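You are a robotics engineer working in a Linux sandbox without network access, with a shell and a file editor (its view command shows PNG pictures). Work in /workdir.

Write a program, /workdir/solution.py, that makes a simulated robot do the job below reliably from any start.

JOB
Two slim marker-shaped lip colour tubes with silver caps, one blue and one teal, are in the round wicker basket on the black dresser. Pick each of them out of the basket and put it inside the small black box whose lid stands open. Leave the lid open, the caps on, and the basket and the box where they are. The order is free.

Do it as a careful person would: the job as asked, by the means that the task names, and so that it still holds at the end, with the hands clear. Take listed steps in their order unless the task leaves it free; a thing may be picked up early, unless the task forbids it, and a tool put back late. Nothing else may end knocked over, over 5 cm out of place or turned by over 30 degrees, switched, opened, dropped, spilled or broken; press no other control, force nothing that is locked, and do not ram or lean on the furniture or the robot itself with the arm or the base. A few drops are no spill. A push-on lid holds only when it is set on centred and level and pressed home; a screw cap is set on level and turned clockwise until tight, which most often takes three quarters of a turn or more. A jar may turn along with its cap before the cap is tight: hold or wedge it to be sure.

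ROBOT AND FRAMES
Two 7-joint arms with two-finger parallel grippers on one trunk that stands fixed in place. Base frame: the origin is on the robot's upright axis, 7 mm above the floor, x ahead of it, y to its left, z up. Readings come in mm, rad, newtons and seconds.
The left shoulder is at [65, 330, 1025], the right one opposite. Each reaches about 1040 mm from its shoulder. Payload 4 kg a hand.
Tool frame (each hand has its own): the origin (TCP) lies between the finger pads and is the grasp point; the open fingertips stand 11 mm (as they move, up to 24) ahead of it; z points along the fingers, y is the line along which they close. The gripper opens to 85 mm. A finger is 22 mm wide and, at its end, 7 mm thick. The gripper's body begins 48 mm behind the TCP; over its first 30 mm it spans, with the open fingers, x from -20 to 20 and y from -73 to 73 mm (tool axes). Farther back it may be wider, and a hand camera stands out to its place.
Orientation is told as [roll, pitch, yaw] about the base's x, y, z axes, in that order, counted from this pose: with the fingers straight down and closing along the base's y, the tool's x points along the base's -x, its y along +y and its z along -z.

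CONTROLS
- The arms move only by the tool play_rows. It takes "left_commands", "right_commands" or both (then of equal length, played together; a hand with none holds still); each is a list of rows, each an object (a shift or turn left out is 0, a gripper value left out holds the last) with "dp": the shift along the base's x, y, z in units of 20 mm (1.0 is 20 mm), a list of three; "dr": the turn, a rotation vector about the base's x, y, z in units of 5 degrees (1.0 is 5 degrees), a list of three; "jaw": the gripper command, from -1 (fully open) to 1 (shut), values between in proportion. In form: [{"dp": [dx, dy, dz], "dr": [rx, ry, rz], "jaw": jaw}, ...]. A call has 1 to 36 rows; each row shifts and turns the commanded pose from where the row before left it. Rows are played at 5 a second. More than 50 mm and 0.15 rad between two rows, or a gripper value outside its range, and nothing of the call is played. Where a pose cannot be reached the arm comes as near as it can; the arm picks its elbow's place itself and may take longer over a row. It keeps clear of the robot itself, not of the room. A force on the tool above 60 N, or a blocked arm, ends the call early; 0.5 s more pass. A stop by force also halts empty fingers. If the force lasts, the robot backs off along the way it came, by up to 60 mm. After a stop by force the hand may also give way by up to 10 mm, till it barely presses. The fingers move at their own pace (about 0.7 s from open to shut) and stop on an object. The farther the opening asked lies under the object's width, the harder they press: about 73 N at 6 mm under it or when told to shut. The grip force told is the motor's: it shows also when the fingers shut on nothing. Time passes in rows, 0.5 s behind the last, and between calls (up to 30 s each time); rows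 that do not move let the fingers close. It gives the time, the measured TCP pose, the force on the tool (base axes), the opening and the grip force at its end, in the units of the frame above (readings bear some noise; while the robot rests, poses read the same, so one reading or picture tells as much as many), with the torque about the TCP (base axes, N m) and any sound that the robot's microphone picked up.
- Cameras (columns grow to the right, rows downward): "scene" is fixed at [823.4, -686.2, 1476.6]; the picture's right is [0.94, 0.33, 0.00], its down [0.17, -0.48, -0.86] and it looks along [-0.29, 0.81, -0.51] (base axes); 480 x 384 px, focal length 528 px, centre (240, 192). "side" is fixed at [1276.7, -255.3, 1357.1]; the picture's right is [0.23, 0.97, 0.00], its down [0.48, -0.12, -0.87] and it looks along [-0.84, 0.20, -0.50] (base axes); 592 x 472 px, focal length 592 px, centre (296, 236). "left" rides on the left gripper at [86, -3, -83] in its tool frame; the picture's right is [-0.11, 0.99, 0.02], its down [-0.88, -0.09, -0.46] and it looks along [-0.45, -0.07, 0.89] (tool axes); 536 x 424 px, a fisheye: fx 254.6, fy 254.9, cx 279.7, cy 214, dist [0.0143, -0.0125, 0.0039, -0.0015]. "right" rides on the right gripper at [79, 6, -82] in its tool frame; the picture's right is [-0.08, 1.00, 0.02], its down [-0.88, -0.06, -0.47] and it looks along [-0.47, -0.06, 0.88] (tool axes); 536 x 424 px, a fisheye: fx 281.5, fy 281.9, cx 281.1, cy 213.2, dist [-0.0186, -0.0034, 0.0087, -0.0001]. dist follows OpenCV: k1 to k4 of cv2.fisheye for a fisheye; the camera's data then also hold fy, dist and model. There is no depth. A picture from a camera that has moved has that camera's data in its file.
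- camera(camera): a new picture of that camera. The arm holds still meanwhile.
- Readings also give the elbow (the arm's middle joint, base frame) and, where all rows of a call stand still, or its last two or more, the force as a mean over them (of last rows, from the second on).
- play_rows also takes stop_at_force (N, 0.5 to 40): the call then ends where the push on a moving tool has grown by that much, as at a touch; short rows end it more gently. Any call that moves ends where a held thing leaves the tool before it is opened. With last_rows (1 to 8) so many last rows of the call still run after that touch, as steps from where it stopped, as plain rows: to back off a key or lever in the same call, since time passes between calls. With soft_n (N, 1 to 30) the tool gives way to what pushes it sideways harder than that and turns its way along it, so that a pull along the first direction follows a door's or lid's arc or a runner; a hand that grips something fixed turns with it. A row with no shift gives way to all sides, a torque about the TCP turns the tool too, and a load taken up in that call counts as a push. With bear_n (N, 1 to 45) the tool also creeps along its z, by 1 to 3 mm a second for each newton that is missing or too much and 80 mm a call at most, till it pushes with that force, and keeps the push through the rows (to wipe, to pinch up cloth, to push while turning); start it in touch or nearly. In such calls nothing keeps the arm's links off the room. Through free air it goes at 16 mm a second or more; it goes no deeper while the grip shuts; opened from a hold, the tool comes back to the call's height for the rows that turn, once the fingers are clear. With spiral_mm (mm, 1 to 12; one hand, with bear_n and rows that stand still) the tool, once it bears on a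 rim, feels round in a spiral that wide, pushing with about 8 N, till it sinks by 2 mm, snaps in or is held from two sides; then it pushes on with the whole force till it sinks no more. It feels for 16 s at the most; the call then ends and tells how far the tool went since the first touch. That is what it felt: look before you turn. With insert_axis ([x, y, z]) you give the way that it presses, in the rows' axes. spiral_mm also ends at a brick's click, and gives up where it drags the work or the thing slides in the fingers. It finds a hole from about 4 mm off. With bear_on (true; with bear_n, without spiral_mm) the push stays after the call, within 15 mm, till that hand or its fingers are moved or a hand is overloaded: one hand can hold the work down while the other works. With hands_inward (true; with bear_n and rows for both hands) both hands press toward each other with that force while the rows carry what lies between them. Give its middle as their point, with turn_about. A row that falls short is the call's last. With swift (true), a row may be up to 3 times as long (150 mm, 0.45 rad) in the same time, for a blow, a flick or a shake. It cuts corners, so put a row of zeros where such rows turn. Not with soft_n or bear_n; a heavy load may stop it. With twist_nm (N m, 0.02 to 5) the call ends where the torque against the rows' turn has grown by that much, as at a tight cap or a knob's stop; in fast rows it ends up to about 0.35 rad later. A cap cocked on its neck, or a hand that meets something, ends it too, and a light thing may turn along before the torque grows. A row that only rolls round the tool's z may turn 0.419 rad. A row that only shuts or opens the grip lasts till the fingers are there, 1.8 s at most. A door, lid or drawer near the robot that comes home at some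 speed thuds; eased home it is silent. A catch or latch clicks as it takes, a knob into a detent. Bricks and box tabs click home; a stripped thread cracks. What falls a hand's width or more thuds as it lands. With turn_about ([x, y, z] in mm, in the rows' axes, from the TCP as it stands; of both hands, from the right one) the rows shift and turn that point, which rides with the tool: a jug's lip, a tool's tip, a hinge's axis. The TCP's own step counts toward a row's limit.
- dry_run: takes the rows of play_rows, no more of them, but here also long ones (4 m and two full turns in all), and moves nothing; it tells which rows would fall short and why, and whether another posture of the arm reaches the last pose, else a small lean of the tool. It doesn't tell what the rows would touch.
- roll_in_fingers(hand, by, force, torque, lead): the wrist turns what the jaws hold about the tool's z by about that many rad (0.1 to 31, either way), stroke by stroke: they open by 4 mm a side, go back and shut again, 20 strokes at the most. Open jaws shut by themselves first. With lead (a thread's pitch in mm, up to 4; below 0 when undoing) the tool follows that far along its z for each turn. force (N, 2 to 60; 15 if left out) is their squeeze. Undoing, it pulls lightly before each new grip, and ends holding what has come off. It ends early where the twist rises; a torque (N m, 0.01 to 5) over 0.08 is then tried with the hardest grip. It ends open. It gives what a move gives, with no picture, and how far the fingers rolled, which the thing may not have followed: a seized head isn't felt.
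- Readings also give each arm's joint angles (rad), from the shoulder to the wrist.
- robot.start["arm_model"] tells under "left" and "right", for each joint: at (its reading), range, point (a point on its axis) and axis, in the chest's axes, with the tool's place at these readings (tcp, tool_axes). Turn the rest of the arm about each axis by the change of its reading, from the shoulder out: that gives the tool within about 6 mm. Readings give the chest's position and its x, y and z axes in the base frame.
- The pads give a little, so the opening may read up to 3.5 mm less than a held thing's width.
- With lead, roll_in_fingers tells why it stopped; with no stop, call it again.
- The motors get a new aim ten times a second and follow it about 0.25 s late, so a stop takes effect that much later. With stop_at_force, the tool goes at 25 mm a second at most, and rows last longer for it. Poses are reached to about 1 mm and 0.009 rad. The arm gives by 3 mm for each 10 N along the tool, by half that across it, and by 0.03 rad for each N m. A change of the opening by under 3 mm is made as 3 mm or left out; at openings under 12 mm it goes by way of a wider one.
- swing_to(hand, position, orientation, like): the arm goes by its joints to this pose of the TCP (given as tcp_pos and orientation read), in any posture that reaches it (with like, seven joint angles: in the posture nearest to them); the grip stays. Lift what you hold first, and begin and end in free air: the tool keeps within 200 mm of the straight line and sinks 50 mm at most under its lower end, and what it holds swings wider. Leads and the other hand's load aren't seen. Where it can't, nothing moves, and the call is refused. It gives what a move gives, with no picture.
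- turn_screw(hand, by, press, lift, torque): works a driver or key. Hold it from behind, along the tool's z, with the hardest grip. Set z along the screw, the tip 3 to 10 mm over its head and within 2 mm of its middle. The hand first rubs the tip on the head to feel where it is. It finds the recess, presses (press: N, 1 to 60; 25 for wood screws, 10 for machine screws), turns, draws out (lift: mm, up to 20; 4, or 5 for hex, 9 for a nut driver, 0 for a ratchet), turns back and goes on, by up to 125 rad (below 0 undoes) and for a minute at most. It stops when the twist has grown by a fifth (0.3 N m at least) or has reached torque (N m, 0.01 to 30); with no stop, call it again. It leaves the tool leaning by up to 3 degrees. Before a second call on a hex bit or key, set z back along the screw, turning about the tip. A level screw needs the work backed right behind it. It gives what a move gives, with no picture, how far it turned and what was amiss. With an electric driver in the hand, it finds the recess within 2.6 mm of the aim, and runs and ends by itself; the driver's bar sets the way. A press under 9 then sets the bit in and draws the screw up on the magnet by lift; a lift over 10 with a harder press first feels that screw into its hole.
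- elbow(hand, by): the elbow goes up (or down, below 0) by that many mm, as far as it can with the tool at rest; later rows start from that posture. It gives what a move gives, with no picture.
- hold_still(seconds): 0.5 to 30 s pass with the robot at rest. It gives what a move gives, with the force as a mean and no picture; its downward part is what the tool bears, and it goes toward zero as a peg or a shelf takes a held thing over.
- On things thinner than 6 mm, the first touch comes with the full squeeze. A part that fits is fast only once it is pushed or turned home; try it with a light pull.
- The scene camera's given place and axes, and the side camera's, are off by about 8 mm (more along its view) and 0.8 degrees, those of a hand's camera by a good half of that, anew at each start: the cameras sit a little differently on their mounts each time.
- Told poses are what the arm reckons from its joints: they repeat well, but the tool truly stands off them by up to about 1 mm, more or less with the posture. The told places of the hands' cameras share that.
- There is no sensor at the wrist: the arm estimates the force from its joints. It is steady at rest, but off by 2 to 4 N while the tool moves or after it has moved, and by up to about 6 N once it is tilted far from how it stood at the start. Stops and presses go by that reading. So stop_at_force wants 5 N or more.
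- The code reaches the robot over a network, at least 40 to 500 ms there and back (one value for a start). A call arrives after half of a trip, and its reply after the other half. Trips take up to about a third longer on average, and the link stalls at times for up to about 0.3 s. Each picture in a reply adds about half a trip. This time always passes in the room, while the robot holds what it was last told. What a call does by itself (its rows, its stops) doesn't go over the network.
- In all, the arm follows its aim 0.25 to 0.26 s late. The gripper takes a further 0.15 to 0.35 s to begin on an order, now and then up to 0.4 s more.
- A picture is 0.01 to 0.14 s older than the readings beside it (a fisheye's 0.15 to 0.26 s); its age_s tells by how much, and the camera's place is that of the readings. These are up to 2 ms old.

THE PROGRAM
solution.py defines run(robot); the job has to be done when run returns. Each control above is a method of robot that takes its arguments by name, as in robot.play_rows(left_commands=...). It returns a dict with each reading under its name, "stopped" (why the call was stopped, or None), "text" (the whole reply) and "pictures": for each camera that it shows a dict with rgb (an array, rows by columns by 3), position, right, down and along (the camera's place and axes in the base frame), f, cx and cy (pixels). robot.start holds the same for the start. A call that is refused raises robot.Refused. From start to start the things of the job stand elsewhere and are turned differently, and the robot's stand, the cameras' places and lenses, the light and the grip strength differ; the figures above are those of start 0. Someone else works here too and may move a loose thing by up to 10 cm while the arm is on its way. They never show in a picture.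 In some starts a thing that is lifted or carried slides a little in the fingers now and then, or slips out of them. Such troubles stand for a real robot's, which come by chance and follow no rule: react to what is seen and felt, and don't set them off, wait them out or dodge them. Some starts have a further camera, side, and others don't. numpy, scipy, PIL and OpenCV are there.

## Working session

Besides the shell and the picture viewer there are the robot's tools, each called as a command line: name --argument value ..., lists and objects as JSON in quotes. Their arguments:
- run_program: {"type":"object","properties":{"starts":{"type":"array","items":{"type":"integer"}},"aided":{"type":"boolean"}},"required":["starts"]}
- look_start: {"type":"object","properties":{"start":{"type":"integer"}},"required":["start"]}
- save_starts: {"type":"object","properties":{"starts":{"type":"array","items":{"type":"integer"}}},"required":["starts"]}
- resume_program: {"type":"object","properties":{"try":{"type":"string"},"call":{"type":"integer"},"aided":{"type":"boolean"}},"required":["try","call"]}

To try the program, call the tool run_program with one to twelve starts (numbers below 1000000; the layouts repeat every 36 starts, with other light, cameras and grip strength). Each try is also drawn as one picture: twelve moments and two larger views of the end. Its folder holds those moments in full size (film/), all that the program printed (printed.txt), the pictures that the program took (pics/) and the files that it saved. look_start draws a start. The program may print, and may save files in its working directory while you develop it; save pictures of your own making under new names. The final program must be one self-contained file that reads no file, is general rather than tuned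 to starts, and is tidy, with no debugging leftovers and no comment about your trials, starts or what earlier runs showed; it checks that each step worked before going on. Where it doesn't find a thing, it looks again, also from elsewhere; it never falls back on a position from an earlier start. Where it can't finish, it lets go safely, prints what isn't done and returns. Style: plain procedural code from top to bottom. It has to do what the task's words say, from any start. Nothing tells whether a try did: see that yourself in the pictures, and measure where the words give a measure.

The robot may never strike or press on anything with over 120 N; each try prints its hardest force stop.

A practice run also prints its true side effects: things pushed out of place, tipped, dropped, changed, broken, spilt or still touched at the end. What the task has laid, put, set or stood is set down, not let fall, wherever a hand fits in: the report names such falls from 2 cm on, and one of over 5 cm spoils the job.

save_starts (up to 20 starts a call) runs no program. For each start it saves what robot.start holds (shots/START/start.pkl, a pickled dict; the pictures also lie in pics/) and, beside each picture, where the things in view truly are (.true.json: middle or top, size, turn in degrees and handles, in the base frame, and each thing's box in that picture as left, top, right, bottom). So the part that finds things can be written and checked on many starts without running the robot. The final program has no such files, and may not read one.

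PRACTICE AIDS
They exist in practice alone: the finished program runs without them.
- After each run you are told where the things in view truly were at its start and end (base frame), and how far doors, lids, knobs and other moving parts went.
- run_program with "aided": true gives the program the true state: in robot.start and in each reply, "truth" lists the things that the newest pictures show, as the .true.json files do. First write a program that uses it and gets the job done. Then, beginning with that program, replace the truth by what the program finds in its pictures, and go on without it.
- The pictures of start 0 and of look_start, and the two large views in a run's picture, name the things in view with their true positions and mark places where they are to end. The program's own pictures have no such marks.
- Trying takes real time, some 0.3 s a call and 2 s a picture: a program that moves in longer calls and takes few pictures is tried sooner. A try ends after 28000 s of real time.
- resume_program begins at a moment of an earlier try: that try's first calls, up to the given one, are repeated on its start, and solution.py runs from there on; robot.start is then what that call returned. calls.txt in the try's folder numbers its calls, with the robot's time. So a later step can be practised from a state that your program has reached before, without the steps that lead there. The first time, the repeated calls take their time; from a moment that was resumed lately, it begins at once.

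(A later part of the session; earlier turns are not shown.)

```bash
cd /workdir; ls runs/003_start0 runs/003_start0/pics | head -30; cut -c1-260 runs/003_start0/printed.txt | head -90 | grep -v '^left_\|^chest'; head -5 runs/003_start0/calls.txt | cut -c1-200
```

```text
runs/003_start0:
calls.txt
film
film.png
pics
printed.txt
solution.py

runs/003_start0/pics:
000_left.json
000_left.png
000_right.json
000_right.png
000_scene.json
000_scene.png
000_side.json
000_side.png
003_right.json
003_right.png
004_scene.json
004_scene.png
006_right.json
006_right.png
009_right.json
009_right.png
011_right.json
011_right.png
014_right.json
014_right.png
016_right.json
<class 'list'>
time_s: 9.1
right_tcp_pos: [479.7, -330.3, 1179.8]
right_orientation: [0.0, 0.609, 3.138]
right_wrist_force: [-2.2, 0.6, -1.6]
right_torque: [-0.15, -0.39, 0.01]
right_opening: 85.1
right_gripper_force: 0.1
right_joint angles: [-0.162, -0.169, -0.126, 1.758, -0.045, 0.944, 0.044]
right_elbow: [-11.9, -323.9, 1439.0]
dict_keys(['stopped', 'text', 'time_s', 'left_tcp_pos', 'left_orientation', 'left_wrist_force', 'left_torque', 'left_opening', 'left_gripper_force', 'left_joint angles', 'left_elbow', 'right_tcp_pos', 'right_orientation', 'right_wrist_force', 'right_torque', '
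cam right None ['right']
taken
dict_keys(['stopped', 'text', 'taken', 'truth', 'pictures'])
cam scene None ['scene']
move 13.0 [ 611.53   96.31 1083.  ] err [0.07 1.29 0.1 ] [ 0.07  0.17 -0.33] None [ 0.39  0.48 -0.42  1.45  0.45  0.48 -0.34] F [0.3, 0.0, -0.4] o 85.1 0.1 []
cam right None ['right']
move 15.1 [ 645.24  106.34 1063.  ] err [ 0.46 -0.64 -0.1 ] [0.06 0.06 0.3 ] None [ 0.03  0.77 -0.9   1.23  0.33  0.65  0.36] F [-0.9, -1.3, 0.2] o 85.1 0.1 []
cam right None ['right']
move 17.8 [ 629.73  126.4  1063.  ] err [-0.13  0.3   0.2 ] [-0.26 -0.14 -0.28] None [ 1.    0.61  0.28  1.26  0.41  0.66 -0.85] F [-0.7, 0.6, 0.1] o 85.1 0.1 []
cam right None ['right']
move 20.7 [ 765.37   -9.8  1083.  ] err [-0.17  1.7   0.2 ] [-0.11  0.05  0.12] None [ 0.35  0.64 -0.15  1.14  0.17  0.59 -0.12] F [-2.8, -1.0, 0.0] o 85.1 0.1 []
cam right None ['right']
move 23.4 [ 800.48   -7.78 1063.  ] err [-0.28 -0.72 -0.4 ] [ 0.02 -0.01  0.11] None [ 0.04  0.87 -0.58  0.85  0.05  0.81  0.56] F [-1.0, -0.9, 1.5] o 85.1 0.1 []
cam right None ['right']
move 25.9 [ 790.     15.31 1063.  ] err [ 0.8  -1.21  0.2 ] [ 0.2   0.09 -0.12] None [ 0.73  0.82  0.35  0.87  0.21  0.81 -0.67] F [-1.3, -0.6, 0.9] o 85.1 0.1 []
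cam right None ['right']
time_s: 25.9
right_tcp_pos: [790.8, 14.1, 1063.2]
right_orientation: [0.005, 0.787, 3.137]
right_wrist_force: [-1.3, -0.6, 0.9]
right_torque: [-0.22, 0.02, -0.15]
right_opening: 85.1
right_gripper_force: 0.1
right_joint angles: [0.73, 0.82, 0.351, 0.871, 0.208, 0.813, -0.674]
right_elbow: [294.0, -128.0, 1310.0]
right joints allow a turn about the tool's z of: [2.793, -4.014]
move 28.2 [ 675.21  114.98 1050.91] err [-0.81  0.12  0.19] [ 0.15  0.12 -0.18] None [ 0.59  0.7  -0.08  1.01  0.07  0.82 -0.04] F [-0.6, -1.2, -0.3] o 45.1 0.0 []
cam right None ['right']
move 29.7 [651.97  98.18 991.87] err [-0.17  0.22  0.93] [-0.1   0.15  0.26] None [ 0.59  0.67 -0.07  1.27  0.08  0.6  -0.06] F [-1.3, -1.1, 0.7] o 45.1 0.1 []
cam right None ['right']
move 31.5 [675.21 114.98 950.91] err [0.59 0.42 0.09] [ 0.04 -0.46 -0.3 ] None [ 0.58  0.78 -0.08  1.19  0.08  0.58 -0.04] F [-2.3, -0.2, 3.2] o 45.1 0.4 []
cam right None ['right']
cam scene None ['scene']
jaw 15 34.0 18.0 26.1 [-1.2, 0.0, 0.7] None
cam right None ['right']
move 36.1 [ 675.21  114.98 1070.91] err [-0.91 -0.48  0.09] [-0.02 -0.22  0.28] None [ 0.59  0.69 -0.08  0.95  0.07  0.89 -0.04] F [-0.9, -0.3, 0.9] o 18.0 26.7 []
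cam right None ['right']
cam scene None ['scene']
move 38.9 [ 816.93   42.63 1069.91] err [1.37 0.67 1.19] [-0.27  0.13 -0.31] None [ 0.45  1.06 -0.05  0.22  0.04  1.25  0.  ] F [-1.3, 0.8, -0.4] o 18.0 26.2 []
cam right None ['right']
move 41.2 [816.93  42.63 961.91] err [-0.13 -0.23 -1.21] [0.38 0.19 0.23] None [ 0.45  1.   -0.04  0.69  0.05  0.84 -0.03] F [-1.0, 0.9, 0.5] o 18.0 27.1 []
cam right None ['right']
move 43.8 [816.93  42.63 943.91] err [-0.23 -0.53  4.49] [-0.04 -0.14 -0.24] stopped in row 6 (right hand): the force on the tool changed by as much as was asked; the commanded pose now lies on the row's line, as far along as the tool got [ 0.44  1.01 -0.05  0
time_s: 43.8
right_tcp_pos: [816.7, 42.1, 948.4]
right_orientation: [-0.002, 0.609, -2.681]
right_wrist_force: [-0.9, -0.5, 1.2]
right_torque: [-0.17, 0.08, 0.14]
right_opening: 18.0
right_gripper_force: 26.7
right_joint angles: [0.438, 1.007, -0.051, 0.717, 0.049, 0.808, -0.012]
1 9.1 s swing_to
2 9.3 s camera
3 9.7 s camera
4 13.0 s play_rows
5 13.3 s camera
```

View /workdir/runs/003_start0/film.png

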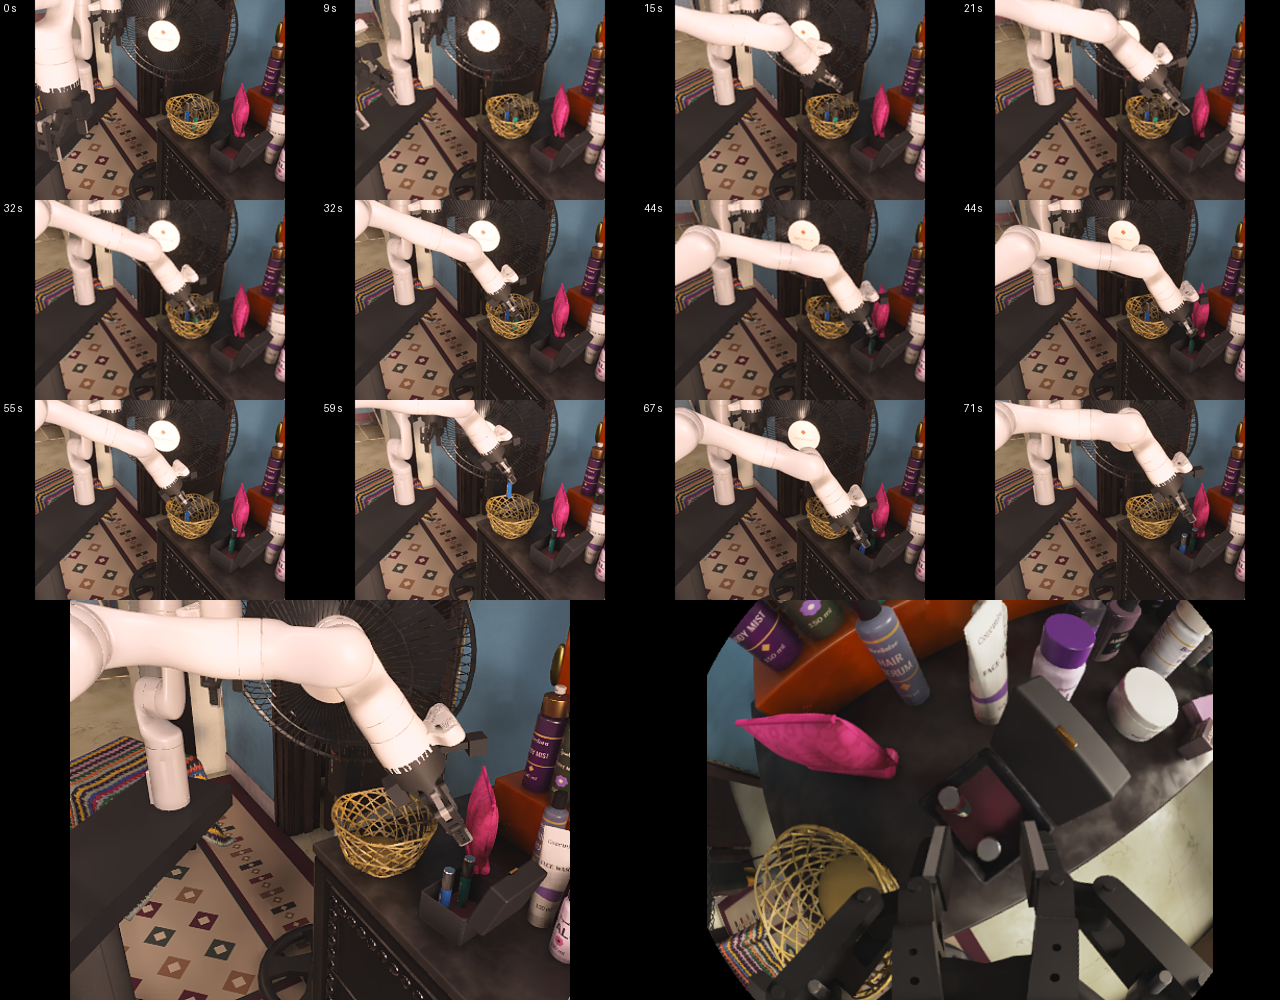

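```bash
cd /workdir; cat > sheet.py <<'E'
import sys,cv2,numpy as np,glob
def sheet(files,out,cols=3,scale=1.0,gamma=1.0):
    ims=[]
    for f in files:
        im=cv2.imread(f) if isinstance(f,str) else f
        im=cv2.resize(im,(int(536*scale),int(424*scale)),interpolation=cv2.INTER_CUBIC if scale>1 else cv2.INTER_AREA)
        if gamma!=1: im=(255*(im/255.)**gamma).astype(np.uint8)
        if isinstance(f,str): cv2.putText(im,f.split('/')[1][-9:]+' '+f.split('/')[-1][:5],(5,15),0,0.5,(0,255,0),1)
        ims.append(im)
    while len(ims)%cols: ims.append(np.zeros_like(ims[0]))
    cv2.imwrite(out,np.vstack([np.hstack(ims[k:k+cols]) for k in range(0,len(ims),cols)]))
if __name__=='__main__':
    d=glob.glob(f'runs/{sys.argv[1]}*')[0]
    fs=sorted(glob.glob(d+'/pics/*_right.png'))
    idx=[int(x) for x in sys.argv[2:]]
    sheet([fs[i] for i in idx],'pics/s.png')
E
ls runs/003_start0/pics/*right.png | wc -l; python3 sheet.py 003 1 2 3 5 6 7 8 10 12
```

```text
28
```

View /workdir/pics/s.png

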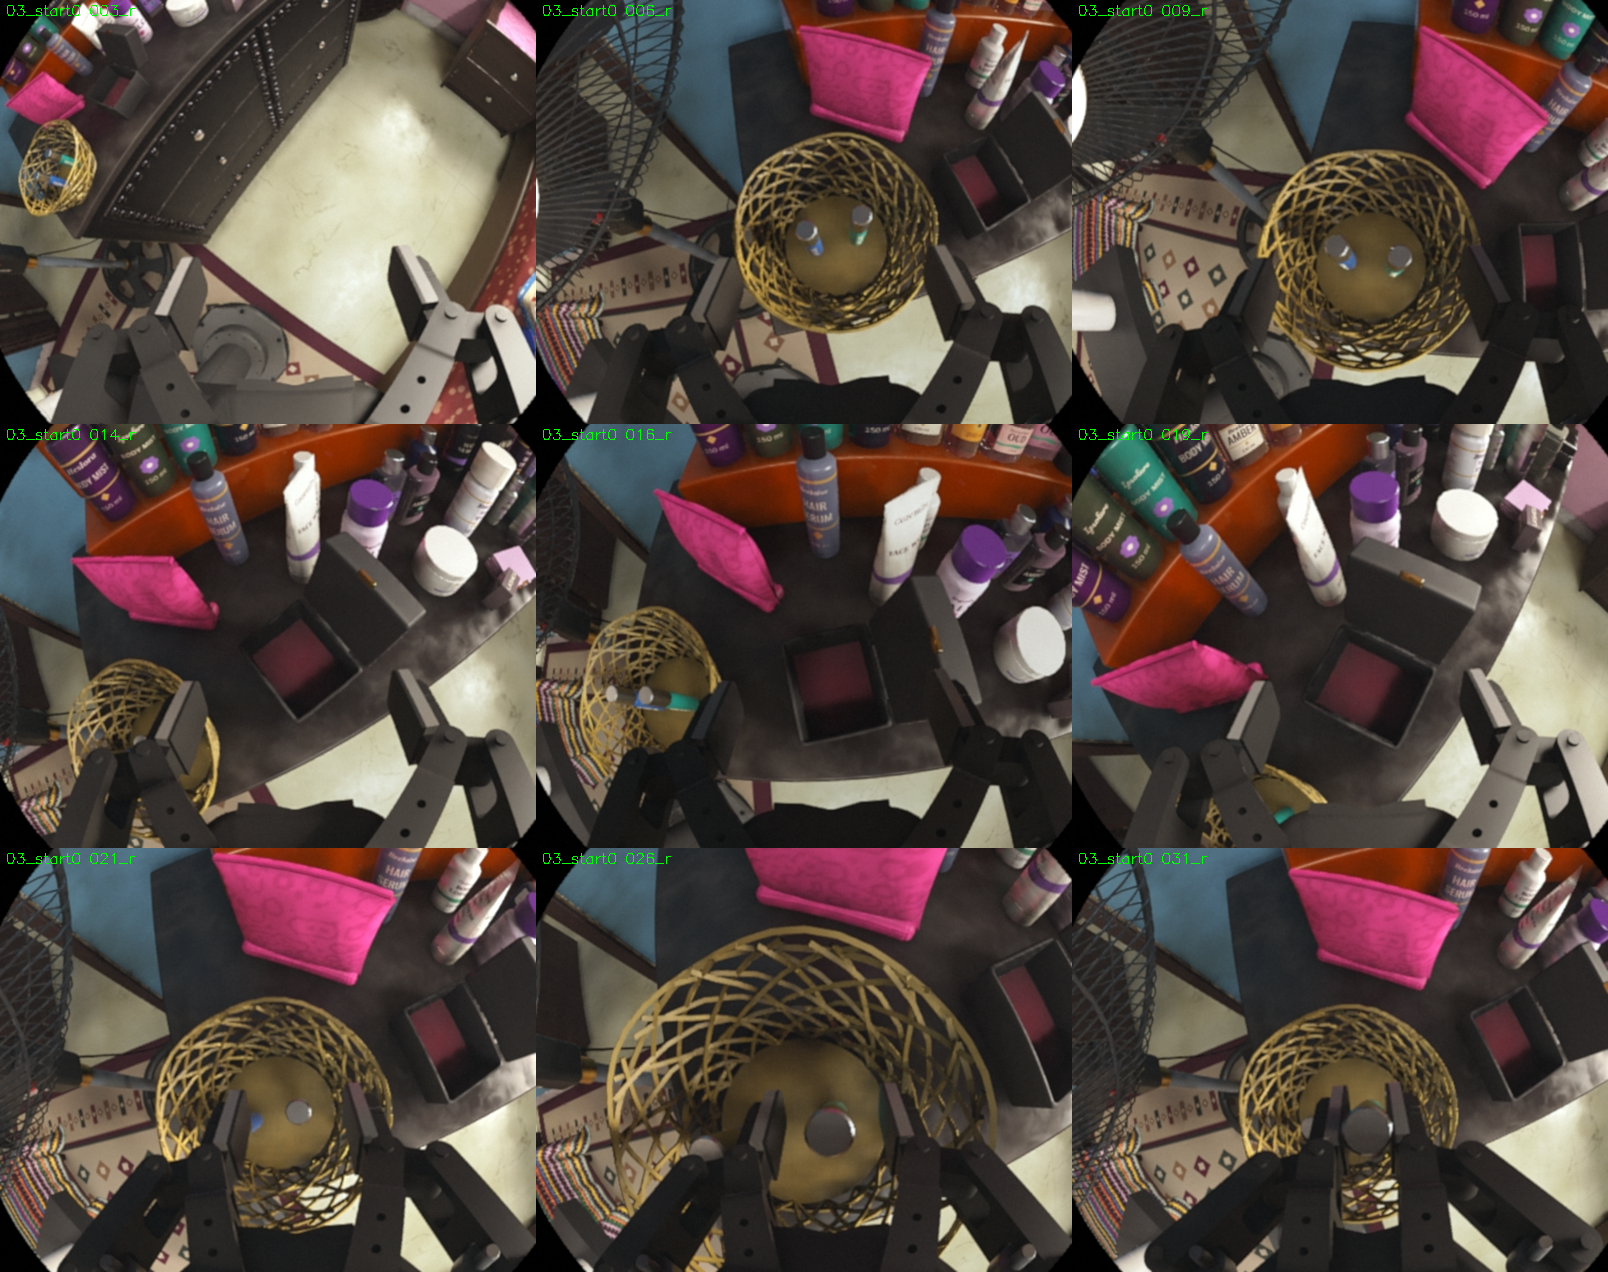

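```bash
cd /workdir; cp solution.py exp1.py; cat > solution.py <<'E'
import numpy as np, pickle, time
from scipy.spatial.transform import Rotation as Rot
R0=np.diag([-1.,1,-1])
def pose(r): return np.array(r['right_tcp_pos']),Rot.from_euler('xyz',r['right_orientation']).as_matrix()@R0
def ori(R): return Rot.from_matrix(R@R0).as_euler('xyz').tolist()
def run(robot):
    c=robot.start['pictures']['scene']; log=[]
    d=c['along']-0.25*c['right']+0.15*c['down']; d/=np.linalg.norm(d)
    P=c['position']+430*d
    z=np.array([1,0,-0.7]); z-=d*(z@d); z/=np.linalg.norm(z)
    y=-d; x=np.cross(y,z); R=np.array([x,y,z]).T
    for roll,op in ((0,18),(0,85),(90,85),(90,34),(90,18),(-90,18)):
        Rr=R@Rot.from_euler('z',roll,degrees=True).as_matrix()
        r=robot.swing_to(hand='right',position=(P+70*z).tolist(),orientation=ori(Rr),like=[0,0,0,1.4,0,1.2,0])
        r=robot.play_rows(right_commands=[{'jaw':1-2*op/85}])
        print(r['right_opening'],r['right_joint angles'])
        log.append((pose(r),robot.camera(camera='scene')['pictures']['scene'],robot.camera(camera='right')['pictures']['right']))
    pickle.dump(log,open('grip.pkl','wb'))
E
```

```text
(no output)
```

run_program --starts '[0]'

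```text
start 0: the program ran to its end; ended at 38 s after 24 calls; force stops 0; side effects: none; picture: runs/004_start0/film.png
truly, at the start (base frame, mm): lip gloss middle [640.0, 149.0, 904.0], turned -40.0 degrees; bangle box top [820.0, 15.0, 867.0], turned -121.0 degrees; lip gloss middle [678.0, 117.0, 904.0], turned -40.0 degrees; pedestal fan head middle [495.0, 369.0, 1170.0], turned to 0.2 degrees (shut 0.0, open -22.0); pedestal fan blades middle [495.0, 375.0, 1171.0], turned to -0.0 degrees (shut 0.0, open 360.0); pedestal fan neck middle [482.0, 504.0, 1053.0], turned to 0.0 degrees (shut 0.0, open -75.0); lip gloss cap middle [640.0, 149.0, 949.0], turned -40.0 degrees; pedestal fan speed switch middle [459.0, 470.0, 883.0], slid to 0.0 (shut 0.0, open 60.0); wicker basket middle [659.0, 133.0, 911.0], turned -40.0 degrees; lip gloss cap middle [678.0, 117.0, 949.0], turned -40.0 degrees
truly, at the end (base frame, mm): lip gloss middle [640.0, 149.0, 904.0], turned -40.0 degrees; lip gloss middle [678.0, 117.0, 904.0], turned -40.0 degrees; pedestal fan head middle [495.0, 369.0, 1170.0], turned to 0.2 degrees (shut 0.0, open -22.0); pedestal fan blades middle [495.0, 375.0, 1171.0], turned to -0.0 degrees (shut 0.0, open 360.0); pedestal fan neck middle [482.0, 504.0, 1053.0], turned to 0.0 degrees (shut 0.0, open -75.0); lip gloss cap middle [640.0, 149.0, 949.0], turned -40.0 degrees; pedestal fan speed switch middle [459.0, 470.0, 883.0], slid to 0.0 (shut 0.0, open 60.0); wicker basket middle [659.0, 133.0, 911.0], turned -40.0 degrees; lip gloss cap middle [678.0, 117.0, 949.0], turned -40.0 degrees
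truly, parts that move: pedestal fan head turns from 0 (shut) to -22 (open) degrees: 0.2 at the start, 0.2 to 0.2 on the way, 0.2 at the end; pedestal fan blades turns from 0 (shut) to 360 (open) degrees: -0 at the start, -0 to -0 on the way, -0 at the end; pedestal fan neck turns from 0 (shut) to -75 (open) degrees: 0 at the start, 0 to 0 on the way, 0 at the end; pedestal fan speed switch slides from 0 (shut) to 60 (open) mm: 0 at the start, 0 to 0 on the way, 0 at the end
18.5 [-0.946, 0.291, -0.918, 1.637, 0.202, 0.403, 0.915]
85.1 [-0.946, 0.291, -0.918, 1.637, 0.202, 0.403, 0.915]
85.1 [0.044, 0.176, 0.349, 1.667, -0.677, 0.49, 0.07]
34.1 [0.044, 0.176, 0.349, 1.667, -0.677, 0.49, 0.07]
18.0 [0.044, 0.176, 0.349, 1.667, -0.677, 0.49, 0.07]
18.0 [-1.169, 0.625, -1.56, 1.632, 1.138, 0.693, 1.785]
```

```bash
cd /workdir; find . -name grip.pkl; python3 - <<'E'
import pickle,numpy as np,cv2,glob
log=pickle.load(open(glob.glob('**/grip.pkl',recursive=True)[0],'rb'))
out=[]
for k in (0,2,4):
    (p,R),c,_=log[k]
    zs=np.arange(40,-230,-0.5); ws=np.arange(-110,140,0.5)
    Z,W=np.meshgrid(zs,ws,indexing='ij')
    ax=R[:,0] if k<2 else R[:,1]
    P=p+Z[...,None]*R[:,2]+W[...,None]*ax
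    d=P-c['position']; a=d@c['along']
    u=c['cx']+c['f']*(d@c['right'])/a-0.5; v=c['cy']+c['f']*(d@c['down'])/a-0.5
    im=cv2.remap(c['rgb'][:,:,::-1],u.astype('f4'),v.astype('f4'),cv2.INTER_CUBIC)
    im=(255*(im/255.)**0.6).astype('u1').copy()
    for z in range(20,-230,-20):
        r=int((40-z)*2); 
        for w in range(-100,140,20): cv2.circle(im,(int((w+110)*2),r),1,(0,255,0) if w and z else (0,0,255),-1)
        cv2.putText(im,str(z),(0,r),0,0.35,(0,255,255),1)
    out.append(im)
cv2.imwrite('pics/s.png',np.hstack(out))
E
```

```text
./runs/004_start0/grip.pkl
```

View /workdir/pics/s.png

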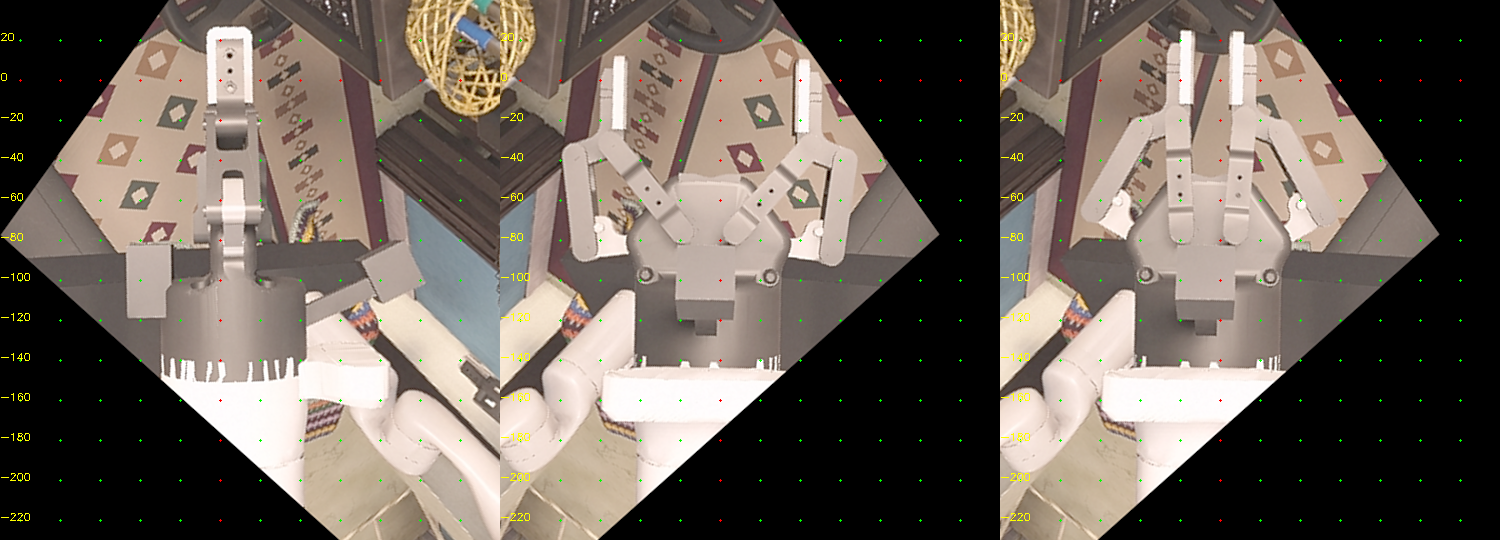

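```bash
cd /workdir; cat > clear.py <<'E'
import numpy as np, itertools
from scipy.spatial.transform import Rotation as Rot
R0=np.diag([-1.,1,-1])
def tool(az,tilt): return Rot.from_euler('xyz',[0,np.radians(tilt),np.radians(az+180)]).as_matrix()@R0
def block(x,y,z,step=9):
    g=[np.linspace(a,b,int(np.ceil((b-a)/step))+1) for a,b in (x,y,z)]
    P=np.stack(np.meshgrid(*g,indexing='ij'),-1).reshape(-1,3)
    on=sum(((P[:,i]==g[i][0])|(P[:,i]==g[i][-1])).astype(int) for i in range(3))
    return P[on>=1]
def hand(w):
    parts=[]
    for s in (-1,1):
        m=np.array([1,s,1])
        parts.append(block((-11,11),(w/2,w/2+13),(-15,24))*m)
        parts.append(block((-19,19),(w/2,w/2+13),(-60,-15))*m)
        for f in np.linspace(0,1,8):
            y=(w/2+30)*(1-f)+(59+w/5)*f; z=-20-48*f
            parts.append(np.array([[x,y,z] for x in (-14,0,14)])*m)
    parts+= [block((-20,20),(-42,42),(-100,-48),14),block((-52,-30),(-15,15),(-119,-82)),block((65,98),(-15,15),(-111,-80),16)]
    a=np.linspace(0,2*np.pi,24,endpoint=False)
    for z in range(-100,-220,-15): parts.append(np.c_[40*np.cos(a),40*np.sin(a),np.full(24,z)])
    return np.vstack(parts)
def sdbox(P,lo,hi):
    q=np.maximum(np.array(lo)-P,P-np.array(hi))
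    return np.linalg.norm(np.maximum(q,0),axis=-1)+np.minimum(q.max(-1),0)
H=hand(30)
def clearance(P,lid):
    a=np.radians(lid); Q=P-[0,44,55]
    L=np.stack([Q[...,0],-Q[...,1]*np.cos(a)+Q[...,2]*np.sin(a),Q[...,1]*np.sin(a)+Q[...,2]*np.cos(a)],-1)
    return np.minimum(sdbox(L,(-52.5,0,0),(52.5,90,32)),sdbox(P,(-52.5,-44,0),(52.5,44,55))).min(-1)
def best(box,yaw,lid,SH,c,reach=726):
    Rb=Rot.from_euler('z',yaw,degrees=True).as_matrix(); o=np.array([box[0],box[1],box[2]-4])
    az0=np.degrees(np.arctan2(o[1]-SH[1],o[0]-SH[0]))
    res={}
    for sx in (-28,28):
      b=(-99,)
      for d in range(-60,61,10):
        for t in np.arange(15,66,1.):
            R=tool(az0+d,t); S=o+np.array([sx,-20,102])@Rb.T
            tcp=S+[0,0,-c]-R@[-9,0,22]
            if np.linalg.norm(tcp-309.6*R[:,2]-SH)>reach: continue
            P=((tcp+H@R.T)-o)@Rb
            b=max(b,(round(clearance(P,lid)),d,t)); break
      res[sx]=b
    return res
if __name__=='__main__':
    SR=np.array([60,-330,1025.]);SL=np.array([60,330,1025.])
    for n,b,y in ((3,[905,-70,865],58),(23,[905,-83,882],65),(25,[870,-98,874],130),(26,[894,-151,884],158),(28,[817,-51,867],100),(33,[863,-113,871],114),(7,[872,-93,874],2),(5,[832,-8,872],52),(18,[870,-29,868],-101),(19,[813,153,871],-121),('x',[900,-70,880],105),('y',[900,-70,880],85)):
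        print(n,'R',*[[tuple(map(int,v)) for v in best(b,y,97,SR,c).values()] for c in (20,30)],'L',[tuple(map(int,v)) for v in best(b,y,97,SL,30).values()])
E
python3 clear.py
```

```text
3 R [(22, 40, 50), (6, 40, 62)] [(14, 40, 50), (4, 40, 62)] L [(-13, -10, 49), (-11, -10, 51)]
23 R [(15, 40, 52), (-4, 40, 61)] [(13, 40, 51), (-5, 40, 60)] L [(-11, 0, 51), (-10, 0, 51)]
25 R [(0, 10, 35), (8, 0, 30)] [(-7, -20, 36), (7, -50, 56)] L [(14, -30, 61), (14, -20, 42)]
26 R [(16, -40, 53), (24, -40, 42)] [(14, -40, 52), (14, -30, 35)] L [(14, 0, 57), (14, 10, 46)]
28 R [(14, 0, 25), (12, 0, 27)] [(5, 20, 27), (2, 0, 27)] L [(1, -50, 65), (14, -50, 55)]
33 R [(6, 0, 31), (8, 10, 30)] [(-4, 0, 31), (1, -20, 32)] L [(-3, -30, 60), (14, -30, 49)]
7 R [(24, 60, 61), (24, 40, 48)] [(14, 60, 60), (14, 40, 47)] L [(14, 40, 59), (7, 30, 60)]
5 R [(24, 50, 45), (24, 50, 63)] [(14, 50, 44), (14, 50, 62)] L [(-2, 50, 59), (-7, 0, 33)]
18 R [(24, 40, 42), (24, 50, 47)] [(14, 50, 53), (14, 50, 46)] L [(14, 50, 53), (14, 40, 49)]
19 R [(24, 10, 42), (24, 10, 33)] [(14, 20, 43), (14, 30, 37)] L [(15, 30, 17), (15, 40, 16)]
x R [(-4, 20, 43), (-6, -10, 41)] [(-8, 20, 42), (-11, -20, 43)] L [(-14, -10, 52), (3, -30, 56)]
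y R [(0, 10, 38), (-7, -20, 45)] [(-4, 40, 54), (-12, -30, 49)] L [(-13, 10, 52), (-11, 20, 50)]
```

```bash
cd /workdir; cat > solution.py <<'E'
import numpy as np, pickle, time
from scipy.spatial.transform import Rotation as Rot
R0=np.diag([-1.,1,-1])
SH=np.array([60.,-330,1025])
def tool(az,tilt,roll=0): return Rot.from_euler('xyz',[0,np.radians(tilt),np.radians(az+180)]).as_matrix()@R0@Rot.from_euler('z',roll,degrees=True).as_matrix()
def pose(r): return np.array(r['right_tcp_pos']),Rot.from_euler('xyz',r['right_orientation']).as_matrix()@R0
def ori(R): return Rot.from_matrix(R@R0).as_euler('xyz').tolist()
def azim(p): return np.degrees(np.arctan2(p[1]-SH[1],p[0]-SH[0]))
def hd(az): return np.array([np.cos(np.radians(az)),np.sin(np.radians(az)),0])
def block(x,y,z,step=9):
    g=[np.linspace(a,b,int(np.ceil((b-a)/step))+1) for a,b in (x,y,z)]
    P=np.stack(np.meshgrid(*g,indexing='ij'),-1).reshape(-1,3)
    on=sum(((P[:,i]==g[i][0])|(P[:,i]==g[i][-1])).astype(int) for i in range(3))
    return P[on>=1]
def hand(w):
    parts=[]
    for s in (-1,1):
        m=np.array([1,s,1])
        parts.append(block((-11,11),(w/2,w/2+13),(-15,24))*m)
        parts.append(block((-19,19),(w/2,w/2+13),(-60,-15))*m)
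        for f in np.linspace(0,1,8):
            y=(w/2+30)*(1-f)+(59+w/5)*f; z=-20-48*f
            parts.append(np.array([[x,y,z] for x in (-14,0,14)])*m)
    parts+= [block((-20,20),(-42,42),(-100,-48),14),block((-52,-30),(-15,15),(-119,-82)),block((65,98),(-15,15),(-111,-80),16)]
    a=np.linspace(0,2*np.pi,24,endpoint=False)
    for z in range(-100,-220,-15): parts.append(np.c_[40*np.cos(a),40*np.sin(a),np.full(24,z)])
    return np.vstack(parts)
def sdbox(P,lo,hi):
    q=np.maximum(np.array(lo)-P,P-np.array(hi))
    return np.linalg.norm(np.maximum(q,0),axis=-1)+np.minimum(q.max(-1),0)
H=hand(30)
def clearance(P,lid,other):
    a=np.radians(lid); Q=P-[0,44,55]
    L=np.stack([Q[...,0],-Q[...,1]*np.cos(a)+Q[...,2]*np.sin(a),Q[...,1]*np.sin(a)+Q[...,2]*np.cos(a)],-1)
    c=np.minimum(sdbox(L,(-52.5,0,0),(52.5,90,32)),sdbox(P,(-52.5,-44,0),(52.5,44,55))).min(-1)
    if other is not None: c=min(c,sdbox(P,(other[0]-8,other[1]-8,0),(other[0]+8,other[1]+8,102)).min())
    return c
def reach(p,R): return np.linalg.norm(p-309.6*R[:,2]-SH)
def plan(o,yaw,lid,slot,other):
    Rb=Rot.from_euler('z',yaw,degrees=True).as_matrix(); best=(-99,)
    for c in (32,22):
      for d in range(-30,51,10):
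        for t in np.arange(25,51,1.):
            R=tool(azim(o)+d,t); S=o+np.array([*slot,102])@Rb.T
            tcp=S+[0,0,-c]-R@[-9,0,22]
            if reach(tcp,R)>(728 if t>35 else 720): continue
            cl=clearance(((tcp+H@R.T)-o)@Rb,lid,other)
            s=min(cl,12)+c*0.2-abs(d)*0.02
            if s>best[0]: best=(s,cl,c,azim(o)+d,t,tcp)
            break
    return best
def run(robot):
    S={'r':robot.start}; LOG=[]; T={}
    np.set_printoptions(precision=1,suppress=True,linewidth=200)
    def upd(r):
        tr=r.get('truth',[])
        for name in ('lip gloss','lip gloss cap','wicker basket','bangle box','bangle box lid'):
            ts=[t for t in tr if t['name']==name]
            if name=='bangle box':
                for t in ts:
                    if 'top' in t: t['centre']=t['top']
                    else: t['centre']=[*t['centre'][:2],t['foot_top_z'][0]+4]
                ts=ts[:1]
            if ts:
                key=lambda ts:sorted((tuple(t['centre']),t.get('tilt') or 0) for t in ts)
                if name not in T or key(ts)!=key(T[name]):
                    if name!='lip gloss cap': print('  TRUE',name,[(t['centre'],t.get('tilt'),t.get('yaw'),t.get('now')) for t in ts])
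                T[name]=ts
    def move(p1,R1,step=40,jaw=None,**kw):
        p,R=pose(S['r']); d=np.array(p1)-p; w=Rot.from_matrix(R1@R.T).as_rotvec()
        n=int(max(1,np.ceil(np.linalg.norm(d)/step),np.ceil(np.linalg.norm(w)/0.13)))
        rows=[{'dp':(d/n/20).tolist(),'dr':(np.degrees(w)/n/5).tolist()} for _ in range(n)]
        if jaw is not None: rows[0]['jaw']=jaw
        r=robot.play_rows(right_commands=rows,**kw); S['r']=r
        p,R=pose(r)
        print('move',r['time_s'],np.array(p1),'err',p-p1,np.degrees(Rot.from_matrix(R1@R.T).as_rotvec()),(r['stopped'] or '')[:90],'F',r['right_wrist_force'],'o',r['right_opening'],r['right_gripper_force'],'q',np.array(r['right_joint angles']))
        return r
    def jaw(mm):
        r=robot.play_rows(right_commands=[{'jaw':1-2*mm/85}]); S['r']=r
        print('jaw',mm,r['time_s'],r['right_opening'],r['right_gripper_force'],r['right_wrist_force'],r['stopped'])
        return r
    def cam(tag,c='right'):
        r=robot.camera(camera=c); upd(r)
        LOG.append(dict(tag=tag,cam=c,pic=r['pictures'][c],pose=pose(S['r']),opening=S['r']['right_opening'],truth=r['truth'],T=dict(T)))
    def view(tag,c,daz,t,back,h,roll=0):
        az=azim(c)+daz; p=np.array([*(c-back*hd(az))[:2],z0+h])
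        while reach(p,tool(az,t))>722:
            if t<58: t+=2
            else: p-=8*hd(azim(c))
        move(p,tool(az,t,roll)); cam(tag)
    upd(robot.start)
    for c,p in robot.start['pictures'].items(): LOG.append(dict(tag='start',cam=c,pic=p,truth=robot.start['truth']))
    try:
        S['r']=robot.swing_to(hand='right',position=[410,-420,1200],orientation=ori(tool(-15,55)),like=[0,0,0,1.4,0,1.0,0])
        cam('survey')
        move([440,-340,1200],tool(45,60)); cam('survey')
        cam('survey','scene')
        z0=T['bangle box'][0]['centre'][2]-4
        m=np.mean([t['centre'] for t in T['lip gloss']],0); b=np.array(T['bangle box'][0]['centre'])
        view('box',b,35,45,40,205); view('box',b,0,55,80,235,-50); view('box',b,0,55,80,235,50); view('box',b,-20,45,40,205)
        view('tubes',m,-20,50,100,205); view('tubes',m,45,50,100,205)
        other=None
        for k in range(2):
            bx=T['bangle box'][0]; o=np.array(bx['centre'])-[0,0,4]; yaw=bx['yaw']; lid=T['bangle box lid'][0]['now'] if 'bangle box lid' in T else 98
            ex=hd(yaw); sg=1 if ex@(o-SH)>0 else -1
            slot=(sg*28*(1 if k==0 else -1),-20)
            _,cl,c,az,t,tcp=plan(o,yaw,lid,slot,other); print('plan',cl,c,az-azim(o),t,lid)
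            if cl<2: return
            def target():
                ts=[np.array(x['centre']) for x in T['lip gloss'] if np.linalg.norm((np.array(x['centre'])-T['bangle box'][0]['centre'])[:2])>60]
                return min(ts,key=lambda x:np.linalg.norm(x-S.get('g',SH)))
            for it in range(4):
                g=S['g']=target(); R=tool(azim(g),t); p=np.array([g[0],g[1],z0+103-c])-R@[-9,0,22]
                move(p+[0,0,90]-70*hd(azim(g)),R,jaw=1-2*45/85); cam('pre0')
                if np.linalg.norm(target()-g)>2: continue
                move(p-55*R[:,2],R); cam('pre1')
                if np.linalg.norm(target()-g)>2: continue
                move(p,R,step=15); cam('at')
                if np.linalg.norm(target()-g)<=2: break
                move(p-55*R[:,2],R)
            r=jaw(15); cam('grip')
            r=move(p+[0,0,145],R,step=25); cam('lift')
            if r['right_opening']<16.5: cam('lost','scene'); view('lost',g,0,45,80,205); return
            for it in range(3):
                bx=T['bangle box'][0]; o=np.array(bx['centre'])-[0,0,4]; yaw=bx['yaw']
                Rb=Rot.from_euler('z',yaw,degrees=True).as_matrix(); R=tool(az,t)
                tcp=o+Rb@[*slot,102-c]-R@[-9,0,22]
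                for off,tag in ((np.array([0,0,145])-80*hd(az),'carry'),(np.array([0,0,145]),'over'),(np.array([0,0,65]),'enter')):
                    t2=t
                    while reach(tcp+off,tool(az,t2))>728 and t2<75: t2+=1
                    r=move(tcp+off,tool(az,t2),step=30); cam(tag)
                    if r['right_opening']<16.5: cam('lost','scene'); view('lost',(o+m)/2,0,45,80,205); return
                if np.linalg.norm(np.array(T['bangle box'][0]['centre'])-bx['centre'])<2: break
            move(tcp+[0,0,20],R,step=15); cam('low')
            r=move(tcp+[0,0,-6],R,step=4,stop_at_force=5); cam('down')
            jaw(30); cam('open')
            p,_=pose(S['r']); t2=t
            while reach(p+[0,0,50],tool(az,t2))>728 and t2<75: t2+=1
            move(p+[0,0,50],tool(az,t2),step=15)
            other=slot; S['g']=SH
            view('after',o,0,45,70,205)
        jaw(85); cam('final'); view('final',o,35,45,70,205)
    finally:
        pickle.dump(LOG,open('log.pkl','wb'))
E
cp solution.py collect.py
```

```text
(no output)
```

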